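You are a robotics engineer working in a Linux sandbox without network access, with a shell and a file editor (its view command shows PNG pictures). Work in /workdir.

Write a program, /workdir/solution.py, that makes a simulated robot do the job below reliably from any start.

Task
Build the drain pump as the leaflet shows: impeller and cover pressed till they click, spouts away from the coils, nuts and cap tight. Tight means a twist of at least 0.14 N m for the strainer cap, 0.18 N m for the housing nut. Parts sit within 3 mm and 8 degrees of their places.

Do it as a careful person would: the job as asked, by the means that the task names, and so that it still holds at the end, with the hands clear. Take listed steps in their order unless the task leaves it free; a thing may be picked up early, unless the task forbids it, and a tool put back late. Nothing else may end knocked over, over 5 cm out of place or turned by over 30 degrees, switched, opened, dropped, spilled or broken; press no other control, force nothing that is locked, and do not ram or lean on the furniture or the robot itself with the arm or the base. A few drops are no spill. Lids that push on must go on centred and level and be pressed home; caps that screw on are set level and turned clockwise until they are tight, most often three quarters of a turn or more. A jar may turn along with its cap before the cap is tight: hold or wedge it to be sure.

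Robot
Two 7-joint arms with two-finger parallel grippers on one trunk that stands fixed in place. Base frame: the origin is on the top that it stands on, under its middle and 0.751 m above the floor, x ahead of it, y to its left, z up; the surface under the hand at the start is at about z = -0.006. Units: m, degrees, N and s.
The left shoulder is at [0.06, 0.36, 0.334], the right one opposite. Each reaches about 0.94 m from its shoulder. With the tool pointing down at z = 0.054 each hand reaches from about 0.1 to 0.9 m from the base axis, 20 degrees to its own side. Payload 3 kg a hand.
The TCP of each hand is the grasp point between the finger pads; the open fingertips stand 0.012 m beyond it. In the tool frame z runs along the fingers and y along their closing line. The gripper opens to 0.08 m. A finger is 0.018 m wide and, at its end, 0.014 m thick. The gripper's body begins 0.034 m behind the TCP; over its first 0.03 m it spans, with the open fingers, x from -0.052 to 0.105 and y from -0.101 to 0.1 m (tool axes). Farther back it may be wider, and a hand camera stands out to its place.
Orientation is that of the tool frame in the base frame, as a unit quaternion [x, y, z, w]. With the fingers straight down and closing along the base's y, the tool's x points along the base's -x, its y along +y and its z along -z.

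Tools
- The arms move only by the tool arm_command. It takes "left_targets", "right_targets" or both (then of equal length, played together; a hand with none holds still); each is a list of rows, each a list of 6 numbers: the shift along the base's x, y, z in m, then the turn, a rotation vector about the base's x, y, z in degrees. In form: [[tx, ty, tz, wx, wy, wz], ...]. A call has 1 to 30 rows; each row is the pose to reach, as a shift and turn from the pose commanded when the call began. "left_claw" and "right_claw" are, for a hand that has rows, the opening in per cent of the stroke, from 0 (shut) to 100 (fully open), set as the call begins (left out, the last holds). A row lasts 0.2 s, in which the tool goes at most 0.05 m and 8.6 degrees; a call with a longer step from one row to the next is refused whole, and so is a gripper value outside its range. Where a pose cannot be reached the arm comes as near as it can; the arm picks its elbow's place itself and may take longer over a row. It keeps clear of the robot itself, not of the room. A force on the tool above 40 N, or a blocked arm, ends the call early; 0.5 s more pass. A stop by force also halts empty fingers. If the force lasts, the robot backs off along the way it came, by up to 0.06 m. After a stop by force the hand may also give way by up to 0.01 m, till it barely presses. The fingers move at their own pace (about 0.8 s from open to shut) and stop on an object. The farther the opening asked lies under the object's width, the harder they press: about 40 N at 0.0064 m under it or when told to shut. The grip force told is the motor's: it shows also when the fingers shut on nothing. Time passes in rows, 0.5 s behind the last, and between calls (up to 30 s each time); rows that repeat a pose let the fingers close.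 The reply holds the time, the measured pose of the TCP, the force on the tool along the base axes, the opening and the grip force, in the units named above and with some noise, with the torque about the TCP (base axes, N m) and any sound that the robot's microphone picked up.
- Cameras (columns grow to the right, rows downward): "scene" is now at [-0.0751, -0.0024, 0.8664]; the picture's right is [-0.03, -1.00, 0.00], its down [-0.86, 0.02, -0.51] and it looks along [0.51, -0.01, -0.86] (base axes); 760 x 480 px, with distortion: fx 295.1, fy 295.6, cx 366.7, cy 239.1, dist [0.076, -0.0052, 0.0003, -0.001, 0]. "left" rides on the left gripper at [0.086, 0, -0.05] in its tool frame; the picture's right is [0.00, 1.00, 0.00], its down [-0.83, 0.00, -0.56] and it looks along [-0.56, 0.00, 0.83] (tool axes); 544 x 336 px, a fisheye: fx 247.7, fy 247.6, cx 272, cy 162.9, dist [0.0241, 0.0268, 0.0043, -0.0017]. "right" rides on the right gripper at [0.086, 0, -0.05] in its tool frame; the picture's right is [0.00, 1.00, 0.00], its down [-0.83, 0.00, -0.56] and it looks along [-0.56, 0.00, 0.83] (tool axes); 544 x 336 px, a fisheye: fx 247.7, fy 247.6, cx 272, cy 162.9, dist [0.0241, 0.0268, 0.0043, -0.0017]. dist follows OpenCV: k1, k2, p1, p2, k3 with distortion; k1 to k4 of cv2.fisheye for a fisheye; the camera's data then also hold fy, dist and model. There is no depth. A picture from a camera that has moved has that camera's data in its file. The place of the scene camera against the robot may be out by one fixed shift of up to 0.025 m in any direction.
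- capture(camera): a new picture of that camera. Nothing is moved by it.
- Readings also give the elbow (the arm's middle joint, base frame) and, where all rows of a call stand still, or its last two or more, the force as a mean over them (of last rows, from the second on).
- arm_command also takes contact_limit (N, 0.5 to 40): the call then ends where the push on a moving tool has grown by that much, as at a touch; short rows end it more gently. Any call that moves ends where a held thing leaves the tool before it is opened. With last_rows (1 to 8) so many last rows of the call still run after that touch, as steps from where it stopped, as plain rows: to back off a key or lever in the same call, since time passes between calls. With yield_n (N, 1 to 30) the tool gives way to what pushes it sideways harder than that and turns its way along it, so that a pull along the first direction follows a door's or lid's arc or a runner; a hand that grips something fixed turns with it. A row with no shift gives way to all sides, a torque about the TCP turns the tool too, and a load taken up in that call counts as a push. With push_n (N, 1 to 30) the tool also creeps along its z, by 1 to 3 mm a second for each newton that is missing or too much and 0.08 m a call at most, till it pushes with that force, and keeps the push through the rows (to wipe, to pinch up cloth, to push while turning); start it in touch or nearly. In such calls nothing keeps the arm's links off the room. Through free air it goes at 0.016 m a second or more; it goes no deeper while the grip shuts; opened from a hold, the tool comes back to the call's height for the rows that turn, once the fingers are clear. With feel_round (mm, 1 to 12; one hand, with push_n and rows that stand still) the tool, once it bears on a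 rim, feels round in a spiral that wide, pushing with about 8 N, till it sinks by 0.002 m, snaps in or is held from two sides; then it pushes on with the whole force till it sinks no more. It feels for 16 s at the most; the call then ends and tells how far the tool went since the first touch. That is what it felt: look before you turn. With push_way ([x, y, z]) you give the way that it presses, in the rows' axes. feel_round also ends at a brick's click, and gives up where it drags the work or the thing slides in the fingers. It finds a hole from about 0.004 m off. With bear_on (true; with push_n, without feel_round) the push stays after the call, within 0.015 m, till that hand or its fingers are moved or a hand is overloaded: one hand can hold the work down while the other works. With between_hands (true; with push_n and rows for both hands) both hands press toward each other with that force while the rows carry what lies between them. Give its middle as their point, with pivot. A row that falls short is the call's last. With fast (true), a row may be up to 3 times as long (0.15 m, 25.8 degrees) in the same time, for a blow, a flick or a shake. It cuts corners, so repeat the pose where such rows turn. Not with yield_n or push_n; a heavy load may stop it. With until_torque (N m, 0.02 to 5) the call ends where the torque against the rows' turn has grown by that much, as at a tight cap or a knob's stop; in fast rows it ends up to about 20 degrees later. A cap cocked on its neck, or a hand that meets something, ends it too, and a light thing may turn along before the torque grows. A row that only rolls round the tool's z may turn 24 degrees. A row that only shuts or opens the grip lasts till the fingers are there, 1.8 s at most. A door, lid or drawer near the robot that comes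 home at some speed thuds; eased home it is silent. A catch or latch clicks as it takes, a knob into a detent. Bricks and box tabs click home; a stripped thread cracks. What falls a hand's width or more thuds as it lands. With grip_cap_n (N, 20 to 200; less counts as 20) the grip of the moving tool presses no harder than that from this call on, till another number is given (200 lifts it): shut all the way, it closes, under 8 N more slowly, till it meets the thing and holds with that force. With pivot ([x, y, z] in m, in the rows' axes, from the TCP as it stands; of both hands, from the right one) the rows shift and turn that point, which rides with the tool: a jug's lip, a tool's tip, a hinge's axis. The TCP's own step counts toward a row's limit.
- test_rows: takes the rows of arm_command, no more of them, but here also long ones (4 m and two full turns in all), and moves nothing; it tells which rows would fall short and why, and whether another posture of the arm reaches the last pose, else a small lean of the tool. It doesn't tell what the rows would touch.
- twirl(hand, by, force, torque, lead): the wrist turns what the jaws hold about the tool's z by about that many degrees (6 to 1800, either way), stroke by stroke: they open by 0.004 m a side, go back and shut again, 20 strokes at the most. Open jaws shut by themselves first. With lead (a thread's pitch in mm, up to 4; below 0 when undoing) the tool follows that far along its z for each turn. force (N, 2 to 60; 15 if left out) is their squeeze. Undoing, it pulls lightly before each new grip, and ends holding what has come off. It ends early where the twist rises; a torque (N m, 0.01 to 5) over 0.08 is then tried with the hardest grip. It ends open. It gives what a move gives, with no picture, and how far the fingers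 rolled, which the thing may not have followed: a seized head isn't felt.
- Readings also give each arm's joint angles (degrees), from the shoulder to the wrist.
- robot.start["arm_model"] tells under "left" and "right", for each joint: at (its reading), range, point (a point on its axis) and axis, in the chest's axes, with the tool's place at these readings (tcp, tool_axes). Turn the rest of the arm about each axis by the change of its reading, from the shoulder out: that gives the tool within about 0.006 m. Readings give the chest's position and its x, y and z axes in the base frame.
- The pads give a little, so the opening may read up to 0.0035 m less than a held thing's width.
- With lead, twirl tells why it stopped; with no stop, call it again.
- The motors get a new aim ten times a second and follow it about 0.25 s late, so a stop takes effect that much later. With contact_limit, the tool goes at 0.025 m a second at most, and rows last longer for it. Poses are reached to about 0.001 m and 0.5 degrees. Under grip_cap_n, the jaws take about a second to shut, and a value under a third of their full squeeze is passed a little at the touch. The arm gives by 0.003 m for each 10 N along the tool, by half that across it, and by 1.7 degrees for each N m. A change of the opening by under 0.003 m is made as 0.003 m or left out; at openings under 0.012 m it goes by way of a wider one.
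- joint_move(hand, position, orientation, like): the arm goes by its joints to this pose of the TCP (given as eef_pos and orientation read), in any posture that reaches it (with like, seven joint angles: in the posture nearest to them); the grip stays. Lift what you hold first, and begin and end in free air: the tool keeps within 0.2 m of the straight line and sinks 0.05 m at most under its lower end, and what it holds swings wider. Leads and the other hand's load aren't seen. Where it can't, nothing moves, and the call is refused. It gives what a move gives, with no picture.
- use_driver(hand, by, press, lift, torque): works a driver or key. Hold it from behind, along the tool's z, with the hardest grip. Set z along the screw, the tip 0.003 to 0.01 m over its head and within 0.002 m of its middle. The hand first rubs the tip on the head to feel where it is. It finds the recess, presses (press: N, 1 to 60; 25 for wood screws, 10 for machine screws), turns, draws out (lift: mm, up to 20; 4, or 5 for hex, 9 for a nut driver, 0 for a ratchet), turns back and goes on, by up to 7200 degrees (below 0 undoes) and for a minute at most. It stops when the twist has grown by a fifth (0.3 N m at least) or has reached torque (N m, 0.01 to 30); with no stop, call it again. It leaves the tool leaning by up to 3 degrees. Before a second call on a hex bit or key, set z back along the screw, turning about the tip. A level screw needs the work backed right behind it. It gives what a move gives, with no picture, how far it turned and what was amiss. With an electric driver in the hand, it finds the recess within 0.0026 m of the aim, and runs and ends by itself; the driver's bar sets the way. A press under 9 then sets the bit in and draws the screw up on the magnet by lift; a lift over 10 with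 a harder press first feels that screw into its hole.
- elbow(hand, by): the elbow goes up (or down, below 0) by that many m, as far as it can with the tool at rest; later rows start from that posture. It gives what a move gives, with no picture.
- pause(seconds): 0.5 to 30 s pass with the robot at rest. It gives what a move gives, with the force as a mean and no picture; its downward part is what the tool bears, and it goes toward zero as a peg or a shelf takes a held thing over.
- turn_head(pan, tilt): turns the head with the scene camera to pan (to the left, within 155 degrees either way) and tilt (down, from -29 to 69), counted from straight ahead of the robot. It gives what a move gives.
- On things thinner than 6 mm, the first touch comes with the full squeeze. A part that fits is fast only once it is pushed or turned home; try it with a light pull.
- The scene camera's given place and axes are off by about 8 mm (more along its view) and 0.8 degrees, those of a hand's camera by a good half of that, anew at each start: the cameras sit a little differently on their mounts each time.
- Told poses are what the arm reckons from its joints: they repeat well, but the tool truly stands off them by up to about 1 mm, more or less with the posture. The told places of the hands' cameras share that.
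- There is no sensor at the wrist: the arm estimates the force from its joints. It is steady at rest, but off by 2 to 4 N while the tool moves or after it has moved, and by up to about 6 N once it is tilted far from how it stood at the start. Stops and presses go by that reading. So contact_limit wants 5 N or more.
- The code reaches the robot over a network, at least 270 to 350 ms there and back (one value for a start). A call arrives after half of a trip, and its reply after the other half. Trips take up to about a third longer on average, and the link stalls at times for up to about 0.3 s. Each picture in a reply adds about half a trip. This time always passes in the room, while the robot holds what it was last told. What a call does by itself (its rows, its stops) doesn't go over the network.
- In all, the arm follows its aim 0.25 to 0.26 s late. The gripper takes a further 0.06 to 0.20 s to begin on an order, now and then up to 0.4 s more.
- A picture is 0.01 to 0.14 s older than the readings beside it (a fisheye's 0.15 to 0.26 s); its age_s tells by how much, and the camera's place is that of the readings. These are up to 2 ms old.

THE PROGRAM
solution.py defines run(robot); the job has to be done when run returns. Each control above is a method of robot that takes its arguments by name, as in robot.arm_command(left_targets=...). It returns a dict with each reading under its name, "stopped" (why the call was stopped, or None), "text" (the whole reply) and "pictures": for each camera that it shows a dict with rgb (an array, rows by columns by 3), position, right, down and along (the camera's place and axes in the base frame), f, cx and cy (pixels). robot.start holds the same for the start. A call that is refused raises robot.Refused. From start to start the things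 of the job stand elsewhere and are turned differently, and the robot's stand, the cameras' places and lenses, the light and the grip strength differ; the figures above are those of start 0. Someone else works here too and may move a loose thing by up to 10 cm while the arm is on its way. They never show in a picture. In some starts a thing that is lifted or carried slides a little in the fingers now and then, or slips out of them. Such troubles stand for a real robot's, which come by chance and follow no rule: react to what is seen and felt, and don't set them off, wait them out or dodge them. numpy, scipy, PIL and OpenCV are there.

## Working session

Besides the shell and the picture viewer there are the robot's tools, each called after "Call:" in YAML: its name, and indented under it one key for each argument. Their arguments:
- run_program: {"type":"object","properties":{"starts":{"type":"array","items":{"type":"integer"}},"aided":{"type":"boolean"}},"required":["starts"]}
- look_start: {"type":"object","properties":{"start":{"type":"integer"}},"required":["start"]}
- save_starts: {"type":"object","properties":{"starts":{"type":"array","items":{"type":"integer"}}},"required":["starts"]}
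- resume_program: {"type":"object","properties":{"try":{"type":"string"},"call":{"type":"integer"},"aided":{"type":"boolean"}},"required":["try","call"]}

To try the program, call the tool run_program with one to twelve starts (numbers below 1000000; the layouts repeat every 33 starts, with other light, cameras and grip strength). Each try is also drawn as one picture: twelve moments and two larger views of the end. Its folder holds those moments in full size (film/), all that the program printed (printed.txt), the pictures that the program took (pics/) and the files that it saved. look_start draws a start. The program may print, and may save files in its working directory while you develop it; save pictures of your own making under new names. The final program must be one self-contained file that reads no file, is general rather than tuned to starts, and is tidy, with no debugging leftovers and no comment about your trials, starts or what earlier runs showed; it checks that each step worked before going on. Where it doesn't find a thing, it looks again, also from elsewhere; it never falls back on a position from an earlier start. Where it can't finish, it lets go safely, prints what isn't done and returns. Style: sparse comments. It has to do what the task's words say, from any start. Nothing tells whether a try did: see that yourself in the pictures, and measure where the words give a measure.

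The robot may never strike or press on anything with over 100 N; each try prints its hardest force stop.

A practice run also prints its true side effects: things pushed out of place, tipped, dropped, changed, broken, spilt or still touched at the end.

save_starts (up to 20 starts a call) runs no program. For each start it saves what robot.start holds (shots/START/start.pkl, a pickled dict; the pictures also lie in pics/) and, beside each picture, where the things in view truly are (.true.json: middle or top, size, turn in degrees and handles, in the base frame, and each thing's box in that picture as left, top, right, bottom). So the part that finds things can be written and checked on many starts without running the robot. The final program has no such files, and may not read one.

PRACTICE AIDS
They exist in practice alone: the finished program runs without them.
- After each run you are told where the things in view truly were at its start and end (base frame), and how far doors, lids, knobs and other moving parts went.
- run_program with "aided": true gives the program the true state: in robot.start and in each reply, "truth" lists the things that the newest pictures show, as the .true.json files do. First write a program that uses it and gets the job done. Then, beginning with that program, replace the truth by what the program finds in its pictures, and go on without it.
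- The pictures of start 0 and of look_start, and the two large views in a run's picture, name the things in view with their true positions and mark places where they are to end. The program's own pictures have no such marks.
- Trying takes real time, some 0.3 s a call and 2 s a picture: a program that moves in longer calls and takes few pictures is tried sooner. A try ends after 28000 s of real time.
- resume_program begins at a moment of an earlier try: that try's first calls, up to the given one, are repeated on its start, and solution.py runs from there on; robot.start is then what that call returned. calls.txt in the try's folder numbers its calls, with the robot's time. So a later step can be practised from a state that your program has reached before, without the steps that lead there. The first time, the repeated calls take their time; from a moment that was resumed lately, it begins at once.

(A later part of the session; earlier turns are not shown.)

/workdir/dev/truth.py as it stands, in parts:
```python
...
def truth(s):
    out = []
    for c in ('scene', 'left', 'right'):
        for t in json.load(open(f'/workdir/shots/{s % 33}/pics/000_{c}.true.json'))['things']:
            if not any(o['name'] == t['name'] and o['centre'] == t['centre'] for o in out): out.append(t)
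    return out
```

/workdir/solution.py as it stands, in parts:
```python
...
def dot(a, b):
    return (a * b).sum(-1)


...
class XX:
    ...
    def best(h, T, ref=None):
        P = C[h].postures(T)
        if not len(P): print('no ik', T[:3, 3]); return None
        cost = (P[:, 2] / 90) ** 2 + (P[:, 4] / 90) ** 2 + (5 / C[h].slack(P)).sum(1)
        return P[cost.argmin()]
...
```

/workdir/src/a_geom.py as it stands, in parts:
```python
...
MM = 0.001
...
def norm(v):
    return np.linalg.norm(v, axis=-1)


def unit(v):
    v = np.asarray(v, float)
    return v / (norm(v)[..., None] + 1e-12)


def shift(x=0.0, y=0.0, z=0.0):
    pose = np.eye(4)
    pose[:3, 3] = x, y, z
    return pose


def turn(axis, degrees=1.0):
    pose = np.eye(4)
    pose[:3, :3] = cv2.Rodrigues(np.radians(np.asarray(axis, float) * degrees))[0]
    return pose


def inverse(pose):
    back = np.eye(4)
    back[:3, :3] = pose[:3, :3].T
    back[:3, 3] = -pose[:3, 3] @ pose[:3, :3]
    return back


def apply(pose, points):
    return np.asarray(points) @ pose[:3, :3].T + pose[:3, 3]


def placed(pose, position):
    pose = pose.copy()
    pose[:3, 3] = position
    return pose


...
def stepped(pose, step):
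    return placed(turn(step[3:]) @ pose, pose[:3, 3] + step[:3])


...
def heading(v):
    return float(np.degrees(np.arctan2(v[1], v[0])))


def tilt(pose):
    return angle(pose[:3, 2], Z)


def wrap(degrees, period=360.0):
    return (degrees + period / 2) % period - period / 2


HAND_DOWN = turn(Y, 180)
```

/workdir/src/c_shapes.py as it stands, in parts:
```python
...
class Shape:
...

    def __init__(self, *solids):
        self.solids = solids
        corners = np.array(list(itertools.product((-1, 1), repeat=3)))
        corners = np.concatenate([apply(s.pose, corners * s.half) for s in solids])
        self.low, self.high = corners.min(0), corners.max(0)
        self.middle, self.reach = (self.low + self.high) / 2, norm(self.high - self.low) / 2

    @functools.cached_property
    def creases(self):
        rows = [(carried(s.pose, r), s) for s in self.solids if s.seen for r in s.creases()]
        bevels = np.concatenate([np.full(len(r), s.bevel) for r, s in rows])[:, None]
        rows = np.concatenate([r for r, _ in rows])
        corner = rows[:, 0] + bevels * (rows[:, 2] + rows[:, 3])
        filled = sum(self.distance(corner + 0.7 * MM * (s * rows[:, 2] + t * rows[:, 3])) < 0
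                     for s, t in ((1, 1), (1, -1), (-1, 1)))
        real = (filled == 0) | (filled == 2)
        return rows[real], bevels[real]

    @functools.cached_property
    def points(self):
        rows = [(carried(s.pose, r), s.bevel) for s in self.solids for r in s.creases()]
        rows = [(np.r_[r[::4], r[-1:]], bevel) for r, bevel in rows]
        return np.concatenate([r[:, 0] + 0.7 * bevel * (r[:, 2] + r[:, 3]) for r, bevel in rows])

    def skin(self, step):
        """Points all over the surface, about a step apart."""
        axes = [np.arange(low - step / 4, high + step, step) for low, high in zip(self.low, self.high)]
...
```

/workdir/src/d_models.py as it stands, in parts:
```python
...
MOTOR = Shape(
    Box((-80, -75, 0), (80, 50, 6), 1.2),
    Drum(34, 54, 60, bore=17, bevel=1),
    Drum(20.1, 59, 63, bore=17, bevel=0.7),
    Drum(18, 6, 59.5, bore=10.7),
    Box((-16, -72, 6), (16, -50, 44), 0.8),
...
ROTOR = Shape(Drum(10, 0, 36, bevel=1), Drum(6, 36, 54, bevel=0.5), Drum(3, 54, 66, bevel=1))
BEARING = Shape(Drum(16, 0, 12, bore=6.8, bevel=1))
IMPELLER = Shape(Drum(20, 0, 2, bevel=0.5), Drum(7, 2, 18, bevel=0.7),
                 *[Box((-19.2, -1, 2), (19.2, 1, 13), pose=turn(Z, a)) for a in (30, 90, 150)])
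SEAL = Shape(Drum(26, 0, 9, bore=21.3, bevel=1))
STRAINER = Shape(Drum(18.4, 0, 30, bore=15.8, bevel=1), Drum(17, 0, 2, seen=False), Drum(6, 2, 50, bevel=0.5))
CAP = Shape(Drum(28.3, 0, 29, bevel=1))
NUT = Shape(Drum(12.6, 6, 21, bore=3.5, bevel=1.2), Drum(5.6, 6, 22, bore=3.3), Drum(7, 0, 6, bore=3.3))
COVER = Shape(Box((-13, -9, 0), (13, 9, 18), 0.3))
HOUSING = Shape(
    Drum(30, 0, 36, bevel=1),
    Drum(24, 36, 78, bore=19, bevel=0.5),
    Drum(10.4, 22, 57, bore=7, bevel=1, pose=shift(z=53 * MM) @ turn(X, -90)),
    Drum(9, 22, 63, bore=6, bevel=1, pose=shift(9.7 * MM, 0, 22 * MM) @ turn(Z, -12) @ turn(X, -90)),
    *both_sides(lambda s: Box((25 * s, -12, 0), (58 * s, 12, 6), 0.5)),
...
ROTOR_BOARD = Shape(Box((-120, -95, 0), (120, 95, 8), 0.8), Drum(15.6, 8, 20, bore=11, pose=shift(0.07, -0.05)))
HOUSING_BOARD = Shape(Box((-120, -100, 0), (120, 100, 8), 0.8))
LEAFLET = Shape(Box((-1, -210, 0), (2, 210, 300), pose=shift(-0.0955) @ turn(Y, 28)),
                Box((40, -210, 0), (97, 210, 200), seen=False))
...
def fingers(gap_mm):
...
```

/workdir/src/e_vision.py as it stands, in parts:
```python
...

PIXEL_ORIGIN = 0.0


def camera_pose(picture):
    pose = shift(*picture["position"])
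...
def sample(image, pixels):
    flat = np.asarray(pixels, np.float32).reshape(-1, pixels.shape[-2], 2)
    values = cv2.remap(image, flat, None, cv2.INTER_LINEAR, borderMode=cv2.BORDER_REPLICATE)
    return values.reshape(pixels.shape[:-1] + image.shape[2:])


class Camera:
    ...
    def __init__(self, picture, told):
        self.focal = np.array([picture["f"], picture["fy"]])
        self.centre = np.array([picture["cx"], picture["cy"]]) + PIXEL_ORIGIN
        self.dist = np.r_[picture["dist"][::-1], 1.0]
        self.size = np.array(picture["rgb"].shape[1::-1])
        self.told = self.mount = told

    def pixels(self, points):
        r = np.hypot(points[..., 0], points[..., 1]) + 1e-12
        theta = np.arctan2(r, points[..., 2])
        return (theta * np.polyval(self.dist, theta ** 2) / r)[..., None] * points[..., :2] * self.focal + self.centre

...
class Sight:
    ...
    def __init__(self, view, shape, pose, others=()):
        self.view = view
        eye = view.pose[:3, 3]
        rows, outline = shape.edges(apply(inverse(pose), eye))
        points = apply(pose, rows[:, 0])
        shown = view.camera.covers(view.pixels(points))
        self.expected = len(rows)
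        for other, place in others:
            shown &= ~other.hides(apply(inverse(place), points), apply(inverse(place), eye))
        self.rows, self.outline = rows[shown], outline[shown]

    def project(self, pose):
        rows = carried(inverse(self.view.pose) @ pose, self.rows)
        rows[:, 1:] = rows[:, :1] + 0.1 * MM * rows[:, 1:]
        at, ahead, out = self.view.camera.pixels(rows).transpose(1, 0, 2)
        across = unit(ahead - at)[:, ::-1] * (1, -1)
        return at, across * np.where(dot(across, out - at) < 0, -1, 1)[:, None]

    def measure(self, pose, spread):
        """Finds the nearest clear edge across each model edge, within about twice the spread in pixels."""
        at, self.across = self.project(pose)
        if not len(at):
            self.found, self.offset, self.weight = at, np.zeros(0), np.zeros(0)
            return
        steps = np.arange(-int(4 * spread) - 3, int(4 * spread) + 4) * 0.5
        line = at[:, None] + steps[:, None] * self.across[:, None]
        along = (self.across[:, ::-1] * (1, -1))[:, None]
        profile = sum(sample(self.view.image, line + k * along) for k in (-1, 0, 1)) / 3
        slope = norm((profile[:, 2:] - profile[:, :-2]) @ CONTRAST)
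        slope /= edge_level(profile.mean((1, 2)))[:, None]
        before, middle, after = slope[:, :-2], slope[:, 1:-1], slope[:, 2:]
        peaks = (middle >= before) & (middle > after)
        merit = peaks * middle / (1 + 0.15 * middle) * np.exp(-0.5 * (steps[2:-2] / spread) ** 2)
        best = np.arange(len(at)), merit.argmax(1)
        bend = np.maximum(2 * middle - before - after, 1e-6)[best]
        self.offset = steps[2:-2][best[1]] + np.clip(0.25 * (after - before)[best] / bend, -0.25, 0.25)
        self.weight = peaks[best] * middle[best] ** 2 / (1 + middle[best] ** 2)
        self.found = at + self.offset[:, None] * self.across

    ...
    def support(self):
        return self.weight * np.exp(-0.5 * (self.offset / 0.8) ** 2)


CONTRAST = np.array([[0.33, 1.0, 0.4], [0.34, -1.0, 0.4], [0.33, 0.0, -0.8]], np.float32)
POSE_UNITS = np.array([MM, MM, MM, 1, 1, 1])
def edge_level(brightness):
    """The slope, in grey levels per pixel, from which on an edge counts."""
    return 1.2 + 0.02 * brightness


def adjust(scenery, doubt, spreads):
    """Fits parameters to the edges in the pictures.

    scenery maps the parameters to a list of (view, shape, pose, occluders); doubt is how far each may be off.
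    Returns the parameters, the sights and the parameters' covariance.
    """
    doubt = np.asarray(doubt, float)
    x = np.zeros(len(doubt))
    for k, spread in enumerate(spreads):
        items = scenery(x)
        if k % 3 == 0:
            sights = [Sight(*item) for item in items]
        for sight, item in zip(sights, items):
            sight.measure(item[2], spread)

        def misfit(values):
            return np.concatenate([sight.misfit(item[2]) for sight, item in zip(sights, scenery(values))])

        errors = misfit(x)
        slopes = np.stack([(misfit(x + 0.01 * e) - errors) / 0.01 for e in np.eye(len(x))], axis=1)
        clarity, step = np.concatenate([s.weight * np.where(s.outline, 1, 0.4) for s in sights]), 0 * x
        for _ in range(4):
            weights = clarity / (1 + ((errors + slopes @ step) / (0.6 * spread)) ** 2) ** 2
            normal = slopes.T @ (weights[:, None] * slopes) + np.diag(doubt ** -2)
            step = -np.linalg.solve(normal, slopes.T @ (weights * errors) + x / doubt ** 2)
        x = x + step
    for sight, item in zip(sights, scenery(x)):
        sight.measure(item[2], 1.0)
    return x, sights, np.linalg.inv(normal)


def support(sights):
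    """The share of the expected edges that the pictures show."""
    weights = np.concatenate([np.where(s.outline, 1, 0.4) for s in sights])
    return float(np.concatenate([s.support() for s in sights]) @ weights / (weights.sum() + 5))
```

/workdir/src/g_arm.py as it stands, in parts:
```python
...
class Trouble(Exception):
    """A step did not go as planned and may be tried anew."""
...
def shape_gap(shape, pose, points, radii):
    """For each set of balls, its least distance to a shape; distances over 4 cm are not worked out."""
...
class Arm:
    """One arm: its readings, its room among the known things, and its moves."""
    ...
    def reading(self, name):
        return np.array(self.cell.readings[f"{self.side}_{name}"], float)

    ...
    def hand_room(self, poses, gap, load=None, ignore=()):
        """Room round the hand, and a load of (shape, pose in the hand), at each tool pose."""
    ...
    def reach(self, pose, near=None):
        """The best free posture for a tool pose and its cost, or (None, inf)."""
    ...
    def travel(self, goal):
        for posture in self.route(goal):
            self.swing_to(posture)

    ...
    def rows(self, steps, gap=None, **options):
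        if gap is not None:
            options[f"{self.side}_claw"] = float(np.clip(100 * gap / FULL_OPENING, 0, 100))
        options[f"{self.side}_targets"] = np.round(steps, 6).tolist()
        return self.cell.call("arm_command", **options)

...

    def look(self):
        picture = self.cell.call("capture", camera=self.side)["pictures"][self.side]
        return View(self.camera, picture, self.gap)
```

View /workdir/start0/pics/000_scene.png

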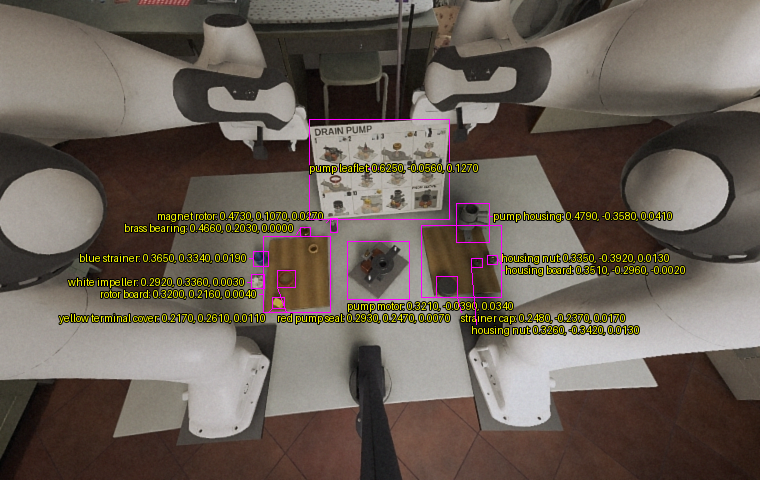

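```bash
cd /workdir && cat dev/truth.py dev/mont.py; python3 -c "
import sys; sys.path.insert(0,'dev')
from truth import truth
for s in (0,31):
    t=truth(s)
    for k,v in t.items(): print(s,k,v)
"; ls runs/004_start31 runs/004_start31/film; cat runs/005_start17/printed.txt | head -70; ls shots/0 shots/0/pics
```

```text
import json, numpy as np
def truth(s):
    out = []
    for c in ('scene', 'left', 'right'):
        for t in json.load(open(f'/workdir/shots/{s % 33}/pics/000_{c}.true.json'))['things']:
            if not any(o['name'] == t['name'] and o['centre'] == t['centre'] for o in out): out.append(t)
    return out
import sys, pickle, numpy as np, cv2
def mont(ims, cols, out, tags=None):
    h = max(i.shape[0] for i in ims); w = max(i.shape[1] for i in ims)
    rows = (len(ims) + cols - 1) // cols
    W = np.zeros((rows * h, cols * w, 3), np.uint8)
    for k, im in enumerate(ims):
        im = np.ascontiguousarray(im).copy()
        if tags: cv2.putText(im, str(tags[k]), (4, 16), 0, 0.5, (0, 255, 0), 1)
        W[k // cols * h:k // cols * h + im.shape[0], k % cols * w:k % cols * w + im.shape[1]] = im
    cv2.imwrite(out, W[..., ::-1])
runs/004_start31:
calls.txt
film
film.png
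pics
printed.txt
shots.pkl
solution.py

runs/004_start31/film:
00_0s.png
01_21s.png
02_44s.png
03_62s.png
04_80s.png
05_97s.png
06_123s.png
07_147s.png
08_174s.png
09_211s.png
10_264s.png
11_307s.png
left [ -8. -37.  -2. 154.  -1.  63.  -9.] dq [ 0.1 -0.1  0.   0.2 -0.1 -0.2  0.2] dT [-0.2  -0.3  -0.3   0.23 -0.11  0.  ] dt 1.2 real 0.9 None
right [  8. -37.   2. 154.   1.  63.   9.] dq [-0.1 -0.1  0.2  0.1 -0.1 -0.1  0. ] dT [-0.   -0.5  -0.2  -0.23 -0.11  0.11] dt 2.8 real 1.8 None
time: 4.0
left_eef_pos: [0.3999, 0.42, 0.3298]
left_orientation: [0.0, 1.0, 0.0, 0.0]
left_wrist_force: [1.1, -0.6, -2.0]
left_ft_torque: [0.09, 0.29, 0.13]
left_finger_gap: 0.08
left_gripper_force: 0.1
left_joint angles: [-8.1, -36.8, -1.8, 153.6, -1.2, 63.1, -9.0]
left_elbow: [-0.062, 0.345, 0.6369]
right_eef_pos: [0.4, -0.3005, 0.3298]
right_orientation: [-0.001, 1.0, -0.002, 0.001]
right_wrist_force: [-3.7, 1.8, -0.2]
right_ft_torque: [-0.19, -0.25, -0.14]
right_finger_gap: 0.08
right_gripper_force: 0.0
right_joint angles: [8.0, -36.8, 1.9, 153.6, 1.1, 63.1, 9.0]
right_elbow: [-0.062, -0.3739, 0.6368]
chest position: [-0.0001, 0.0001, 0.334]
chest axes: [[1.0, -0.0002, 0.0], [0.0002, 1.0, 0.0], [0.0, 0.0, 1.0]]
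head pan, tilt: [20.2, 64.2]
5.3 [0.4004, -0.3002, 0.3298] [-0.001, 1.0, -0.002, 0.0] [-3.7, 1.9, -0.3] [-0.19, -0.22, -0.13] [ 0.3144 -0.2991  0.3818] [ 0.564  -0.0019 -0.8259]
7.0 [0.4004, -0.3002, 0.3298] [-0.001, 1.0, -0.002, 0.0] [-3.7, 1.8, -0.2] [-0.17, -0.23, -0.14] [ 0.3144 -0.2991  0.3818] [ 0.564  -0.0019 -0.8259]
8.8 [0.4004, -0.3002, 0.3298] [-0.001, 1.0, -0.002, 0.0] [-3.7, 1.8, -0.3] [-0.19, -0.24, -0.15] [ 0.3144 -0.2991  0.3818] [ 0.564  -0.0019 -0.8259]
10.5 [0.4004, -0.3002, 0.3298] [-0.001, 1.0, -0.002, 0.0] [-3.6, 1.8, -0.2] [-0.17, -0.23, -0.14] [ 0.3144 -0.2991  0.3818] [ 0.564  -0.0019 -0.8258]
12.3 [0.4004, -0.3002, 0.3298] [-0.001, 1.0, -0.002, 0.0] [-3.6, 1.8, -0.3] [-0.17, -0.23, -0.13] [ 0.3144 -0.2991  0.3818] [ 0.564  -0.0019 -0.8259]
[0.3997, -0.25, 0.25] [-3.0, 0.5, 0.0] [ 0.3137 -0.2493  0.3016]
16.0 [0.3997, -0.2501, 0.2501] [-0.001, 1.0, 0.003, 0.001] [-2.6, 1.1, -0.2] [-0.18, -0.32, -0.02] [ 0.3137 -0.2493  0.3017] [ 0.5657  0.0065 -0.8247]
17.8 [0.3997, -0.2501, 0.2501] [-0.001, 1.0, 0.003, 0.001] [-2.6, 1.1, -0.1] [-0.17, -0.3, -0.03] [ 0.3137 -0.2493  0.3017] [ 0.5657  0.0065 -0.8247]
19.6 [0.3997, -0.2501, 0.2501] [-0.001, 1.0, 0.003, 0.001] [-2.5, 1.0, 0.0] [-0.17, -0.3, -0.02] [ 0.3137 -0.2493  0.3017] [ 0.5657  0.0065 -0.8247]
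0.3 21.0 [0.3997, -0.2501, 0.2501] [-0.001, 1.0, 0.003, 0.001] [-2.5, 1.0, -0.3] [-0.18, -0.3, -0.01] [ 0.3137 -0.2493  0.3017] [ 0.5657  0.0065 -0.8247]
0.3 22.5 [0.4006, -0.2497, 0.25] [-0.006, 1.0, 0.003, 0.001] [-2.6, 0.7, -0.7] [-0.11, -0.19, 0.03] [ 0.3147 -0.2498  0.3017] [ 0.5656  0.0116 -0.8245]
0.3 24.0 [0.4003, -0.2487, 0.2501] [-0.005, 1.0, 0.003, 0.001] [-2.5, 1.2, -1.2] [-0.18, -0.21, -0.07] [ 0.3143 -0.2489  0.3018] [ 0.5658  0.0114 -0.8245]
-0.3 25.4 [0.4003, -0.2487, 0.2501] [-0.005, 1.0, 0.003, 0.001] [-2.5, 1.1, -1.3] [-0.17, -0.22, -0.07] [ 0.3143 -0.2489  0.3018] [ 0.5658  0.0114 -0.8245]
-0.3 26.8 [0.4007, -0.2494, 0.2501] [-0.001, 1.0, 0.003, 0.001] [-2.5, 1.5, -0.7] [-0.18, -0.14, 0.03] [ 0.3145 -0.2491  0.3015] [ 0.566   0.0065 -0.8244]
-0.3 28.3 [0.3995, -0.25, 0.2502] [-0.001, 1.0, 0.003, 0.001] [-2.1, 1.0, -0.9] [0.05, -0.16, 0.04] [ 0.3138 -0.2494  0.3018] [ 0.5659  0.0065 -0.8245]
1 29.7 [0.4008, -0.2487, 0.2499] [-0.006, 1.0, 0.002, 0.001] [-1.2, 0.1, -1.0] [-0.14, -0.15, -0.03] [ 0.315  -0.2491  0.3016] [ 0.5657  0.0114 -0.8245]
-1 31.2 [0.3997, -0.249, 0.2499] [-0.001, 1.0, 0.003, 0.001] [-0.7, 0.6, -1.2] [-0.2, 0.0, -0.07] [ 0.3139 -0.2489  0.3016] [ 0.5657  0.0066 -0.8246]
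right [ 36. -20.   5. 153.   3.  47.  39.] dq [-1.  -0.   1.   0.1  0.2 -0.1 -0.1] dT [ 0.2   0.   -0.1  -0.11 -0.23  0.  ] dt 2.1 real 1.2 None
right [ 36. -20.   5. 153.   3.  47.  -6.] dq [-0.3  0.1  0.2  0.1  0.3 -0.1 -0.5] dT [ 0.1   0.1  -0.5   0.11  0.04  0.28] dt 2.6 real 1.5 None
right [ 44. -20.  -3. 153.  -1.  47. -48.] dq [ 0.   0.  -0.  -0.   0.   0.1 -0.3] dT [-0.1  -0.3   0.   -0.08  0.08  0.16] dt 2.4 real 1.4 None
right [ 44. -20.  -3. 153.  -1.  47. -93.] dq [-0.2  0.   0.2 -0.  -0.1  0.1  0.1] dT [-0.1  -0.3  -0.2  -0.15 -0.06 -0.03] dt 2.6 real 1.5 None
right [  44.  -20.   -3.  153.   -1.   47. -138.] dq [ 0.1  0.  -0.   0.1 -0.3 -0.1  0.3] dT [ 0.   -0.3  -0.4  -0.11 -0.11 -0.11] dt 2.5 real 1.7 None
right [  50.  -20.   -9.  153.   -4.   47. -186.] dq [ 0.1 -0.1 -0.1 -0.  -0.1  0.1  0.1] dT [-0.1  -0.4   0.2  -0.05  0.1   0.05] dt 2.6 real 1.5 None
right [ -5. -37.  -1. 154.  -1.  63.  -6.] dq [-0.  -0.2  0.   0.2  0.  -0.2 -0.1] dT [-0.5   0.1  -0.1   0.11 -0.23  0.11] dt 5.6 real 3.9 None
0.28 0 0
right [ 54.  10. -36. 169.  63.   6. -45.] dq [-3.8 -0.5  3.3  0.3 -1.5 -0.6  0.8] dT [-0.3  -0.3  -0.3   0.23  0.    0.11] dt 3.0 real 1.9 None
0.25 0 0
right [-40.  21.  55. 161. 111. -18. -99.] dq [ 0.2  0.1 -0.2 -0.2  0.4 -0.2 -0.5] dT [ 0.1  -0.   -0.3  -0.    0.11  0.11] dt 4.1 real 2.5 None
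0.23 0 0
right [-34.  16.  52. 165. 112. -14. -96.] dq [-2.3  0.6  2.2  0.2 -1.  -0.8  0.9] dT [-0.2  -0.2   0.5  -0.11  0.11  0.  ] dt 1.6 real 0.8 None
0.21 0 0
refused [-22.  12.  41. 167. 117.  -9. -99.] [ 0.27 -0.36  0.05] it found no way there; nothing moved
0.21 0 90
refused [  22.   12.  -41.  167. -117.   -9.    9.] [ 0.27 -0.36  0.05] it found no way there; nothing moved
0.19 -15 0
right [ -34.   27.   43.  154.  142.  -27. -135.] dq [ 0.9 -0.6 -1.3 -0.1  1.5  0.6 -1.9] dT [-0.1  -0.4   0.1   0.21 -0.18 -0.14] dt 3.1 real 1.4 None
0.17 -30 0
right [108.  60. -75. 169.  72.  76. -48.] dq [-118.1  -34.6   95.4  -11.6   56.4  -89.5  -78.6] dT [ 32.8  -30.6  -35.3   -1.23 -21.1    8.33] dt 2.7 real 1.7 stopped (right hand): the force on the tool passed its limit at 43 N (the readings are from after the stop); the commanded pose is now the measured one
0.15 -35 0
refused [108.  61. -74. 169.  70.  80. -48.] [ 0.21 -0.36  0.05] it found no way there; nothing moved
0.14 -45 0
right [ -0.   7.   0. 170.  -0.  48.   0.] dq [ -12.3   16.6   20.5  -12.3  125.3  -58.5 -126.8] dT [ 74.5  -31.1  -38.2    2.77 -39.18   8.22] dt 2.3 real 1.2 stopped (right hand): the force on the tool passed its limit at 47 N (the readings are from after the stop); the commanded pose is now the measured one
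0.13 -45 0
refused [ 94.  43. -69. 167.  52.  69. -39.] [ 0.19 -0.36  0.05] it found no way there; nothing moved
0.12 -45 0
refused [101.  54. -70. 168.  61.  78. -45.] [ 0.18 -0.36  0.05] it found no way there; nothing moved
0.11 -50 0
refused [ 92.  43. -66. 167.  51.  71. -39.] [ 0.17 -0.36  0.05] it found no way there; nothing moved
shots/0:
pics
start.pkl

shots/0/pics:
000_left.json
000_left.png
000_left.true.json
000_right.json
000_right.png
000_right.true.json
000_scene.json
000_scene.png
000_scene.true.jsonTraceback (most recent call last):
  File "<string>", line 6, in <module>
    for k,v in t.items(): print(s,k,v)
               ^^^^^^^
AttributeError: 'list' object has no attribute 'items'
```

```bash
cd /workdir && python3 -c "
import sys; sys.path.insert(0,'dev')
import numpy as np
from truth import truth
for s in (31,):
    for t in truth(s): print(s,t['name'],t['centre'],t['size'],t.get('yaw'),t.get('tilt'))
for s in range(33):
    T=truth(s)
    P=[t for t in T if not any(k in t['name'] for k in ('board','leaflet','motor'))]
    m=[t for t in T if 'motor' in t['name']][0]
    r=min(min(np.hypot(t['centre'][0]-.06,abs(t['centre'][1])-.36) for t in P),9)
    print(s,len(P),'minr %.2f'%r,'maxtilt',max(t.get('tilt',0) or 0 for t in P),'motor',m['centre'][:2],m['yaw'])
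"; cat dev/dims.py | head -30; sed -n 1,60p dev/e2.py
```

```text
31 pump motor [0.288, 0.076, 0.04] [0.16, 0.125, 0.08] -2.0 0
31 magnet rotor [0.476, 0.372, 0.01] [0.02, 0.02, 0.066] 95.0 90
31 brass bearing [0.276, 0.183, 0.014] [0.032, 0.032, 0.012] 78.0 0
31 red pump seal [0.265, 0.255, 0.012] [0.052, 0.052, 0.009] 137.0 0
31 pump housing [0.419, -0.158, 0.047] [0.148, 0.094, 0.078] -67.0 0
31 blue strainer [0.377, 0.4, 0.025] [0.037, 0.037, 0.05] -108.0 0
31 white impeller [0.466, 0.21, 0.013] [0.04, 0.04, 0.018] 91.0 12
31 strainer cap [0.229, -0.179, 0.021] [0.057, 0.057, 0.029] 9.0 14
31 housing nut [0.277, -0.288, 0.019] [0.026, 0.026, 0.022] 40.0 0
31 housing nut [0.096, -0.215, 0.011] [0.026, 0.026, 0.022] -31.0 0
31 yellow terminal cover [0.337, 0.255, 0.017] [0.026, 0.018, 0.018] -36.0 0
31 pump leaflet [0.649, 0.004, 0.132] [0.42, 0.193, 0.265] -89.0 0
31 housing board [0.363, -0.221, 0.004] [0.2, 0.24, 0.008] -84.0 0
31 rotor board [0.325, 0.272, 0.01] [0.19, 0.24, 0.02] -89.0 0
0 10 minr 0.19 maxtilt 6 motor [0.321, -0.039] 139.0
1 10 minr 0.25 maxtilt 25 motor [0.268, -0.201] -154.0
2 10 minr 0.16 maxtilt 90 motor [0.273, 0.124] 9.0
3 10 minr 0.16 maxtilt 0 motor [0.367, -0.224] -124.0
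4 9 minr 0.17 maxtilt 90 motor [0.273, 0.098] -26.0
5 9 minr 0.20 maxtilt 90 motor [0.349, -0.144] -121.0
6 10 minr 0.16 maxtilt 13 motor [0.348, 0.156] -19.0
7 9 minr 0.15 maxtilt 0 motor [0.274, 0.051] 13.0
8 10 minr 0.16 maxtilt 90 motor [0.348, 0.045] -68.0
9 10 minr 0.21 maxtilt 90 motor [0.252, 0.212] 103.0
10 10 minr 0.15 maxtilt 10 motor [0.318, 0.205] -16.0
11 10 minr 0.13 maxtilt 90 motor [0.311, 0.139] 142.0
12 10 minr 0.14 maxtilt 90 motor [0.325, 0.014] 123.0
13 10 minr 0.16 maxtilt 90 motor [0.313, -0.116] 15.0
14 10 minr 0.19 maxtilt 90 motor [0.308, -0.219] 83.0
15 10 minr 0.19 maxtilt 10 motor [0.293, 0.063] -78.0
16 10 minr 0.20 maxtilt 17 motor [0.331, -0.216] 176.0
17 10 minr 0.21 maxtilt 18 motor [0.337, 0.215] 16.0
18 10 minr 0.17 maxtilt 90 motor [0.334, 0.117] -53.0
19 10 minr 0.24 maxtilt 91 motor [0.264, 0.224] 154.0
20 10 minr 0.19 maxtilt 25 motor [0.346, -0.079] -174.0
21 10 minr 0.29 maxtilt 90 motor [0.288, 0.175] 10.0
22 10 minr 0.24 maxtilt 90 motor [0.364, -0.205] -178.0
23 10 minr 0.19 maxtilt 9 motor [0.337, 0.069] -95.0
24 10 minr 0.25 maxtilt 6 motor [0.286, -0.199] -129.0
25 10 minr 0.20 maxtilt 13 motor [0.391, 0.216] -133.0
26 10 minr 0.16 maxtilt 17 motor [0.242, -0.209] 92.0
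27 10 minr 0.17 maxtilt 90 motor [0.253, -0.215] 72.0
28 9 minr 0.15 maxtilt 24 motor [0.351, 0.07] 113.0
29 10 minr 0.15 maxtilt 22 motor [0.311, 0.107] 5.0
30 10 minr 0.13 maxtilt 0 motor [0.378, 0.24] 42.0
31 10 minr 0.15 maxtilt 90 motor [0.288, 0.076] -2.0
32 10 minr 0.20 maxtilt 90 motor [0.267, 0.253] 135.0
exec(open('/workdir/dev/load.py').read())
def face_offsets(shape, sights, poses, quiet=False):
    """least squares shift of every face (mm, outward positive)"""
    keys = {}; R = []; b = []; w = []
    for s, T in zip(sights, poses):
        s.measure(T, 1.5)
        P = s.rows[:, 0]; D = np.array([abs(q.distance(P)) + (0 if q.seen else 1) for q in shape.solids])
        e0 = s.misfit(T); G = np.stack([(s.misfit(T @ shift(*(a * .01 * MM))) - e0) / .01 for a in np.eye(3)], 1)
        for i, p in enumerate(P):
            best = None
            for k in np.flatnonzero(D[:, i] < .15 * MM):
                q = shape.solids[k]; l = apply(inverse(q.pose), p); g = G[i] @ q.pose[:3, :3]; row = {}; m = q.bevel + .05 * MM
                if isinstance(q, Box):
                    for a in range(3):
                        if abs(l[a]) > q.half[a] - m: row[(k, 'xyz'[a] + '-+'[int(l[a] > 0)])] = g[a]
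                else:
                    r = np.hypot(l[0], l[1])
                    if abs(l[2]) > q.half[2] - m: row[(k, 'z' + '-+'[int(l[2] > 0)])] = g[2]
                    if r > q.radius - m: row[(k, 'r')] = g[:2] @ l[:2] / r
                    elif q.bore and r < q.bore + m: row[(k, 'bore')] = g[:2] @ l[:2] / r
                    n = len(row)
                    if norm(q.pose[:2, 3]) > 1e-4 and ((k, 'r') in row or (k, 'bore') in row): row[(k, 'cx')] = g[0]; row[(k, 'cy')] = g[1]
                if best is None or len(row) > len(best): best = row
            if best:
                for k in best: keys.setdefault(k, len(keys))
                R.append(best); b.append(-e0[i]); w.append(s.weight[i] * (1 if s.outline[i] else .3))
    A = np.zeros((len(R), len(keys)))
    for i, r in enumerate(R):
        for k, v in r.items(): A[i, keys[k]] = v
    b = np.array(b); w = np.array(w); x = np.zeros(len(keys))
def run(robot):
    x = X(robot)
    T = {k: np.array(v['centre']) for k, v in x.truth.items()}
    x.move('left', [0.40, 0.42, 0.33], DOWN)
    x.move('right', [0.40, -0.42, 0.33], DOWN)
    c = T['pump leaflet']
    for h, s in (('left', 1), ('right', -1)):
        for yaw, pitch, d in ((0, 10, .3), (-40, 10, .3), (-70, -10, .33), (-90, -34, .35), (-30, -34, .35), (30, -20, .33), (45, 10, .3), (0, 25, .25), (0, -15, .28)):
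            x.look(h, c + [-.02, 0, -.02], d, yaw * s, pitch, 'cal')
        x.move(h, [0.40, 0.1 * s, 0.33], DOWN)
        m = T['pump motor'] + [0, 0, .01]
        for yaw, pitch, d in ((45, 0, .17), (0, 0, .17), (0, -30, .15), (-45, 0, .17), (-45, 25, .19), (-90, 25, .19), (-90, 0, .17), (-90, -30, .15), (-135, 0, .17), (-180, 0, .17), (-180, -25, .15), (-225, 0, .17)):
            x.look(h, m, d, yaw * s, pitch, 'motor')
            print(h, yaw, pitch, x.last[h + '_joint angles'])
        x.move(h, m + [0, 0, .2], rz(-120 * s) @ DOWN)
        x.move(h, m + [0, 0, .2], DOWN)
        names = ['brass bearing', 'red pump seal', 'yellow terminal cover', 'white impeller', 'magnet rotor', 'blue strainer'] if s > 0 else ['pump housing', 'strainer cap', 'housing nut0']
        for n in names:
            d0 = {'pump housing': .18, 'blue strainer': .145, 'strainer cap': .14}.get(n, .135)
            views = ((30, 0), (0, -28), (-45, 0), (-60, 22), (-120, 0), (-60, -10))
            if n == 'pump housing': views = ((45, 0), (0, 0), (0, -30), (0, 15), (-45, 25), (-90, 25), (-90, -30), (-135, 0), (-180, -10), (-220, -10), (-110, -10))
            for yaw, pitch in views:
                x.look(h, T[n], d0 + (.02 if pitch > 10 else 0), yaw * s, pitch, n)
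            x.move(h, T[n] + [0, 0, .15], DOWN)
        x.move(h, [0.40, 0.42 * s, 0.33], DOWN)
    g = np.array([0.36, -0.1, 0.25])
    x.move('right', g, DOWN)
    x.look('left', g + [0, 0, .03], .27, -90, 56, 'grip')
    for yaw in (45, 90, 180):
        x.move('right', g, rz(yaw) @ DOWN); x.snap('left', 'grip')
    x.move('right', g, rz(90) @ DOWN, claw=0, hold=3); x.snap('left', 'grip'); x.snap('right', 'closed')
    x.look('left', g + [0, 0, -.005], .17, -90, 70, 'grip')
    x.move('right', g, rz(90) @ DOWN, claw=40, hold=4); x.snap('left', 'grip'); x.snap('right', 'half')
    x.save()
```

```bash
cd /workdir && python3 -c "
import sys; sys.path.insert(0,'dev')
import numpy as np
from truth import truth
for s in (24,17,15):
    for t in truth(s): print(s,t['name'],t['centre'],t.get('yaw'),t.get('tilt'),'rl %.2f rr %.2f'%(np.hypot(t['centre'][0]-.06,t['centre'][1]-.36),np.hypot(t['centre'][0]-.06,t['centre'][1]+.36)))
"; sed -n 30,50p dev/dims.py
```

```text
24 pump motor [0.286, -0.199, 0.037] -129.0 0 rl 0.60 rr 0.28
24 magnet rotor [0.423, 0.193, 0.03] -109.0 0 rl 0.40 rr 0.66
24 brass bearing [0.172, 0.083, 0.003] -73.0 0 rl 0.30 rr 0.46
24 red pump seal [0.211, 0.024, 0.01] 84.0 0 rl 0.37 rr 0.41
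24 pump housing [0.477, -0.394, 0.044] 3.0 6 rl 0.86 rr 0.42
24 blue strainer [0.353, -0.023, 0.03] -162.0 0 rl 0.48 rr 0.45
24 white impeller [0.448, -0.031, 0.014] 158.0 0 rl 0.55 rr 0.51
24 strainer cap [0.35, -0.412, 0.02] -88.0 0 rl 0.82 rr 0.29
24 housing nut [0.252, -0.514, 0.016] -88.0 0 rl 0.89 rr 0.25
24 housing nut [0.237, -0.562, 0.008] -61.0 0 rl 0.94 rr 0.27
24 yellow terminal cover [0.269, 0.103, 0.014] 178.0 0 rl 0.33 rr 0.51
24 pump leaflet [0.653, -0.142, 0.13] -83.0 0 rl 0.78 rr 0.63
24 housing board [0.361, -0.458, 0.001] -80.0 0 rl 0.87 rr 0.32
24 rotor board [0.329, 0.051, 0.007] -88.0 0 rl 0.41 rr 0.49
17 pump motor [0.337, 0.215, 0.038] 16.0 0 rl 0.31 rr 0.64
17 magnet rotor [0.384, 0.392, 0.039] -27.0 0 rl 0.33 rr 0.82
17 brass bearing [0.449, 0.436, 0.012] -10.0 0 rl 0.40 rr 0.89
17 red pump seal [0.408, 0.557, 0.008] -43.0 11 rl 0.40 rr 0.98
17 pump housing [0.423, -0.012, 0.045] -30.0 0 rl 0.52 rr 0.50
17 blue strainer [0.258, 0.425, 0.031] 40.0 0 rl 0.21 rr 0.81
17 white impeller [0.25, 0.548, 0.013] -129.0 18 rl 0.27 rr 0.93
17 strainer cap [0.229, 0.054, 0.019] 110.0 14 rl 0.35 rr 0.45
17 housing nut [0.22, -0.122, 0.017] 41.0 0 rl 0.51 rr 0.29
17 housing nut [0.164, -0.034, 0.009] 23.0 0 rl 0.41 rr 0.34
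17 yellow terminal cover [0.334, 0.583, 0.007] 8.0 0 rl 0.35 rr 0.98
17 rotor board [0.37, 0.449, 0.008] -96.0 0 rl 0.32 rr 0.87
17 pump leaflet [0.635, 0.312, 0.131] -90.0 0 rl 0.58 rr 0.88
17 housing board [0.334, -0.037, 0.002] -94.0 0 rl 0.48 rr 0.42
15 pump motor [0.293, 0.063, 0.034] -78.0 0 rl 0.38 rr 0.48
15 magnet rotor [0.205, 0.228, 0.027] -119.0 0 rl 0.20 rr 0.61
15 brass bearing [0.472, 0.354, 0.008] 41.0 0 rl 0.41 rr 0.82
15 red pump seal [0.25, 0.436, 0.003] -84.0 10 rl 0.20 rr 0.82
15 pump housing [0.324, -0.312, 0.041] -126.0 0 rl 0.72 rr 0.27
15 blue strainer [0.319, 0.241, 0.027] -60.0 0 rl 0.29 rr 0.65
15 white impeller [0.437, 0.213, 0.011] 172.0 0 rl 0.40 rr 0.69
15 strainer cap [0.369, -0.174, 0.017] 28.0 0 rl 0.62 rr 0.36
15 housing nut [0.067, -0.163, 0.005] -46.0 0 rl 0.52 rr 0.20
15 housing nut [0.147, -0.195, 0.005] 148.0 0 rl 0.56 rr 0.19
15 yellow terminal cover [0.279, 0.315, 0.011] -145.0 0 rl 0.22 rr 0.71
15 pump leaflet [0.611, -0.042, 0.127] -96.0 0 rl 0.68 rr 0.64
15 rotor board [0.35, 0.308, 0.004] -95.0 0 rl 0.29 rr 0.73
    b = np.array(b); w = np.array(w); x = np.zeros(len(keys))
    for c in (3, 2, 1, .7, .7):
        ww = w / (1 + ((A @ x - b) / c) ** 2) ** 2; N = A.T @ (ww[:, None] * A) + np.eye(len(keys)) * .3; x = np.linalg.solve(N, A.T @ (ww * b))
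    sd = np.sqrt(np.diag(np.linalg.inv(N)))
    for k, q in enumerate(shape.solids):
        o = []
        for (kk, n), j in sorted(keys.items()):
            if kk != k or sd[j] > .8: continue
            c = q.pose[:3, 3] @ q.pose[:3, :3]
            base = {'r': getattr(q, 'radius', 0), 'bore': getattr(q, 'bore', 0), 'cx': c[0], 'cy': c[1]}.get(n)
            if base is None: a = 'xyz'.index(n[0]); base = c[a] + q.half[a] * (1 if n[1] == '+' else -1)
            o.append(f'{n} {base / MM + x[j]:.1f}({x[j]:+.1f})')
        print(k, type(q).__name__, ' '.join(o))
def fit_pose(views, shape, T, spreads=(4, 3, 2, 1.5, 1, 1), doubt=(5, 5, 5, 10, 10, 10), others=()):
    x, sights, C = adjust(lambda x: [(v, shape, stepped(T, x * POSE_UNITS), others) for v in views], doubt, spreads)
    return stepped(T, x * POSE_UNITS), sights
```

```bash
cd /workdir && python3 - <<'E'
import re
p='src/d_models.py'; s=open(p).read()
s=s.replace("Box((-1, -210, 0), (2, 210, 300), pose=shift(-0.0955) @ turn(Y, 28))","Box((-1, -210, 0), (2, 210, 305), pose=shift(-0.0955) @ turn(Y, 29.8))")
open(p,'w').write(s)
p='src/a_geom.py'; s=open(p).read()
s=s.replace('''HAND_DOWN = turn(Y, 180)
''','''def hand_pose(yaw, lean=0.0):
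    """The tool pointing down; a lean raises its camera side."""
    return turn(Z, yaw) @ turn(Y, 180 + lean)
''')
open(p,'w').write(s)
p='src/e_vision.py'; s=open(p).read()
s=s.replace("PIXEL_ORIGIN = 0.0\n\n\n","").replace(" + PIXEL_ORIGIN","")
s=s.replace('''    def pixels(self, points):
        return self.camera.pixels(apply(inverse(self.pose), points))
''','''    @functools.cached_property
    def grain(self):
        """For each pixel, how clear an edge it lies on, with twice the angle of the edge's normal."""
        channels = self.image @ CONTRAST
        gx, gy = (cv2.Sobel(channels, cv2.CV_32F, k, 1 - k, scale=1 / 8) for k in (1, 0))
        xx, yy, xy = dot(gx, gx), dot(gy, gy), dot(gx, gy)
        level = edge_level(cv2.blur(channels[..., 0], (7, 7)))
        return np.stack([xx - yy, 2 * xy], axis=-1) / (xx + yy + 2 * level ** 2)[..., None]

    def pixels(self, points):
        return self.camera.pixels(apply(inverse(self.pose), points))
''')
s=s.replace('''    def measure(self, pose, spread):
        """Finds the nearest clear edge across each model edge, within about twice the spread in pixels."""
        at, self.across = self.project(pose)
        if not len(at):
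            self.found, self.offset, self.weight = at, np.zeros(0), np.zeros(0)
            return
''','''    def measure(self, pose, spread, search=0):
        """Finds the nearest clear edge across each model edge, within about twice the spread in pixels.

        With search, the whole outline is first moved by up to that many pixels to where it fits best.
        """
        at, self.across = self.project(pose)
        if not len(at):
            self.found, self.offset, self.weight = at, np.zeros(0), np.zeros(0)
            return
        if search:
            moves = np.mgrid[-search:search + 1, -search:search + 1].reshape(2, -1).T
            grain = sample(self.view.grain, moves[:, None] + at)
            fits = grain.reshape(len(moves), -1) @ (doubled(self.across) * self.trust[:, None]).ravel()
            at = at + moves[np.argmax(fits * (1 - 0.15 * dot(moves, moves) / search ** 2))]
''')
s=s.replace("self.rows, self.outline = rows[shown], outline[shown]","self.rows, self.trust = rows[shown], np.where(outline[shown], 1.0, 0.4)")
s=s.replace("np.where(s.outline, 1, 0.4)","s.trust")
s=s.replace('''def adjust(scenery, doubt, spreads):''','''def doubled(normals):
    x, y = normals[..., 0], normals[..., 1]
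    return np.stack([x * x - y * y, 2 * x * y], axis=-1).astype(np.float32)


def adjust(scenery, doubt, spreads, search=0):''')
s=s.replace("            sight.measure(item[2], spread)\n","            sight.measure(item[2], spread, 0 if k else search)\n")
s=s.replace("        for _ in range(4):\n            weights = clarity / (1 + ((errors + slopes @ step) / (0.6 * spread)) ** 2) ** 2","        for width in np.geomspace(0.6 * spread + (0 if k else search), 0.6 * spread, 4):\n            weights = clarity / (1 + ((errors + slopes @ step) / width) ** 2) ** 2")
s=s.replace("if k % 3 == 0:","if k % 3 == 0 or k == 1 and search:")
open(p,'w').write(s)
p='src/g_arm.py'; s=open(p).read()
s=s.replace('''    def look(self):''','''    def facing(self, target, distance, yaw, lean):
        """The tool pose from which the camera has a point well clear of the fingers."""
        pose = hand_pose(yaw, lean)
        return placed(pose, target - apply(pose @ self.camera.mount, distance * unit((0, -0.15, 1))))

    def look(self):''')
open(p,'w').write(s)
p='dev/dims.py'; s=open(p).read()
s=s.replace("(1 if s.outline[i] else .3)","s.trust[i]")
open(p,'w').write(s)
E
cat > src/h_cell.py <<'E'
# ---------------------------------------------------------------- the work cell

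class Thing:
    def __init__(self, name, shape, pose=None):
        self.name, self.shape, self.pose = name, shape, pose


class Cell:
    """The robot and what it knows of the things round it."""

    def __init__(self, robot):
        self.robot, self.readings = robot, dict(robot.start)
        self.table, self.things = -0.004, []
        self.arms = [Arm(self, side) for side in ("left", "right")]

    def call(self, control, **arguments):
        try:
            reply = getattr(self.robot, control)(**arguments)
        except self.robot.Refused as refusal:
            raise Trouble(f"{control} was refused: {refusal}") from None
        self.readings.update(reply)
        return reply

    def room(self, points, radii, ignore=()):
        """For each set of balls, its least distance to the table and the things on it."""
        gaps = [shape_gap(thing.shape, thing.pose, points, radii)
                for thing in self.things if thing.pose is not None and thing not in ignore]
        return np.min(gaps + [(points[..., 2] - radii).min(1) - self.table], axis=0)


E
cat > dev/mlib.py <<'E'
# ---- dev only
import pickle, time, types
SH = {'pump motor': MOTOR, 'magnet rotor': ROTOR, 'brass bearing': BEARING, 'red pump seal': SEAL, 'pump housing': HOUSING, 'blue strainer': STRAINER, 'white impeller': IMPELLER, 'strainer cap': CAP, 'housing nut': NUT, 'yellow terminal cover': COVER, 'pump leaflet': LEAFLET, 'rotor board': ROTOR_BOARD, 'housing board': HOUSING_BOARD}
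def true_pose(t):
    n = t['name']; T = shift(*t['centre']) @ turn(Z, t['yaw'] + (90 if 'board' in n or 'leaf' in n else 0)) @ shift(z=-t['size'][2] / 2)
    return T @ shift(y={'pump motor': .0125, 'pump housing': -.017}.get(n, 0))
np.set_printoptions(precision=2, suppress=True, linewidth=170)
class Dev:
    def __init__(s, robot, ckpt=None):
        s.robot = robot; s.n = 0; s.pics = []
        if ckpt:
            d = pickle.load(open(ckpt, 'rb')); now = dict(robot.start); s.n = d['n']
            fake = types.SimpleNamespace(start=d['start']); s.start = d['start']
            s.c = Cell(fake); s.c.robot = robot; s.c.readings.update(d['readings']); s.c.table = d['table']
            s.c.things = [Thing(n, SH[n.rstrip('12')], p) for n, p in d['things']]
            for a, m in zip(s.c.arms, d['mounts']): a.camera.mount = m
            s.v = d['v']
        else:
            s.start = robot.start; s.c = Cell(robot); s.v = {}
            for t in robot.start['truth']:
                n = t['name']
                if any(o.name.rstrip('12') == n and norm(o.pose[:3, 3] - true_pose(t)[:3, 3]) < .003 for o in s.c.things): continue
                if 'nut' in n: n += str(1 + sum('nut' in o.name for o in s.c.things))
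                s.c.things.append(Thing(n, SH[t['name']], true_pose(t)))
        s.t = {t.name.split()[-1] if 'board' not in t.name else t.name: t for t in s.c.things}
        if not ckpt: s.c.table = s.t['motor'].pose[2, 3]
        s.L, s.R = s.c.arms
        raw = s.c.call
        def call(control, **a):
            s.n += 1
            r = raw(control, **a)
            if control == 'capture':
                s.pics.append((s.n, a['camera'], r['pictures'][a['camera']], {k: v for k, v in s.c.readings.items() if k not in ('pictures', 'arm_model')}))
            return r
        s.c.call = call
    def ckpt(s, name):
        rd = {k: v for k, v in s.c.readings.items() if k != 'pictures'}
        pickle.dump(dict(n=s.n, start=dict(s.start), readings=rd, table=s.c.table, things=[(t.name, t.pose) for t in s.c.things], mounts=[a.camera.mount for a in s.c.arms], v=s.v), open(name + '.pkl', 'wb'))
        pickle.dump(s.pics, open('pics.pkl', 'wb'))
        print('CKPT', name, 'call', s.n, 'time', s.c.readings['time'])
    def go(s, arm, pose):
        q, c = arm.reach(pose)
        if q is None: raise Trouble('unreachable')
        arm.travel(q)
    def say(s, arm, r, tag, ref=None):
        extra = [l for l in r['text'].splitlines() if not l.startswith(('time', 'left_', 'right_', 'chest', 'head'))]
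        p = arm.pose if ref is None else inverse(ref) @ arm.pose
        print(f'[{s.n}] {tag}: p', p[:3, 3] / MM, 'yaw %.1f tilt %.1f' % (heading(-p[:3, 0]), 180 - tilt(p)), 'F', arm.reading('wrist_force'), 'T', arm.reading('ft_torque'), 'gap %.1f' % (arm.gap / MM), 'g', arm.reading('gripper_force'), extra)
    def tr(s, name):
        r = s.c.call('capture', camera='scene'); M = inverse(s.t['motor'].pose)
        for t in r.get('truth', []):
            if any(n in t['name'] for n in name.split()) and 'board' not in t['name']: print('   true', t['name'], apply(M, t['centre']) / MM, 'yaw', round(wrap(t['yaw'] + heading(M[:3, 0]))), 'tilt', t.get('tilt'))
    def trl(s, name):
        M = inverse(s.t['motor'].pose)
        for t in s.c.readings.get('truth', []):
            if any(n in t['name'] for n in name.split()) and 'board' not in t['name']: print('   true', t['name'], apply(M, t['centre']) / MM, 'yaw', round(wrap(t['yaw'] + heading(M[:3, 0]))), 'tilt', t.get('tilt'))
    def views(s, arm, target, dist, yl):
        out = []; b = heading(target - arm.chain.shoulder); sg = 1 if arm.side == 'left' else -1
        for yaw, lean in yl:
            P = arm.facing(target, dist, b + sg * yaw, lean)
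            if arm.hand_room(P, arm.gap)[0] < .015: print('no room', yaw, lean); continue
            try: s.go(arm, P)
            except Trouble as e: print('view', yaw, lean, e); continue
            out.append(arm.look())
        return out
    def calibrate(s, arm):
        m = s.t['motor']; cam = arm.camera; T0, M0 = m.pose, cam.mount
        V = s.views(arm, apply(m.pose, (0, -.01, .04)), .21, ((30, 0), (0, 30), (-45, -10), (-90, 30), (-90, -15), (-135, 10), (-180, 25)))
        def scenery(x):
            cam.mount = stepped(M0, x[:6] * POSE_UNITS)
            return [(v, MOTOR, stepped(T0, x[6:] * POSE_UNITS), [(fingers(round(v.gap / MM)), v.tool)]) for v in V]
        x, S, C = adjust(scenery, [6, 6, 6, .5, .5, .5, 5, 5, 5, .1, .1, 3], (3, 2, 2, 1.5, 1, 1, 1), 14)
        print('cal', arm.side, x, 'sd', np.sqrt(np.diag(C)), [round(support([q]), 2) for q in S])
        s.v['motor_' + arm.side] = stepped(T0, x[6:] * POSE_UNITS)
    def park(s, arm):
        sg = 1 if arm.side == 'left' else -1
        s.go(arm, placed(hand_pose(sg * 50), (.3, sg * .62, .33)))
    def locate(s, arm, name):
        t = s.t[name]; T0 = t.pose
        V = s.views(arm, apply(t.pose, t.shape.middle), .15 + t.shape.reach * .6, ((0, 0), (-50, 25), (-80, -5)))
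        x, S, C = adjust(lambda x: [(v, t.shape, stepped(T0, x * POSE_UNITS), [(fingers(round(v.gap / MM)), v.tool)]) for v in V], [5, 5, 5, 8, 8, 5], (3, 2, 2, 1.5, 1, 1, 1), 6)
        print('locate', name, x, [round(support([q]), 2) for q in S]); t.pose = stepped(T0, x * POSE_UNITS)
E
cat > dev/build.sh <<'E'
#!/bin/sh
cd /workdir; cat src/*.py "$@" > solution.py; python3 -m py_compile solution.py && wc -l solution.py
E
chmod +x dev/build.sh
cat > dev/m1.py <<'E'
def run(robot):
    d = Dev(robot)
    t0 = time.time()
    d.park(d.R); d.calibrate(d.L)
    for n in ('rotor', 'bearing', 'impeller', 'seal', 'strainer', 'cover'): d.locate(d.L, n)
    d.park(d.L); d.calibrate(d.R)
    for n in ('housing', 'cap', 'nut1', 'nut2'): d.locate(d.R, n)
    d.park(d.R)
    d.ckpt('c1'); print(time.time() - t0)
E
dev/build.sh dev/mlib.py dev/m1.py
```

```text
905 solution.py
```

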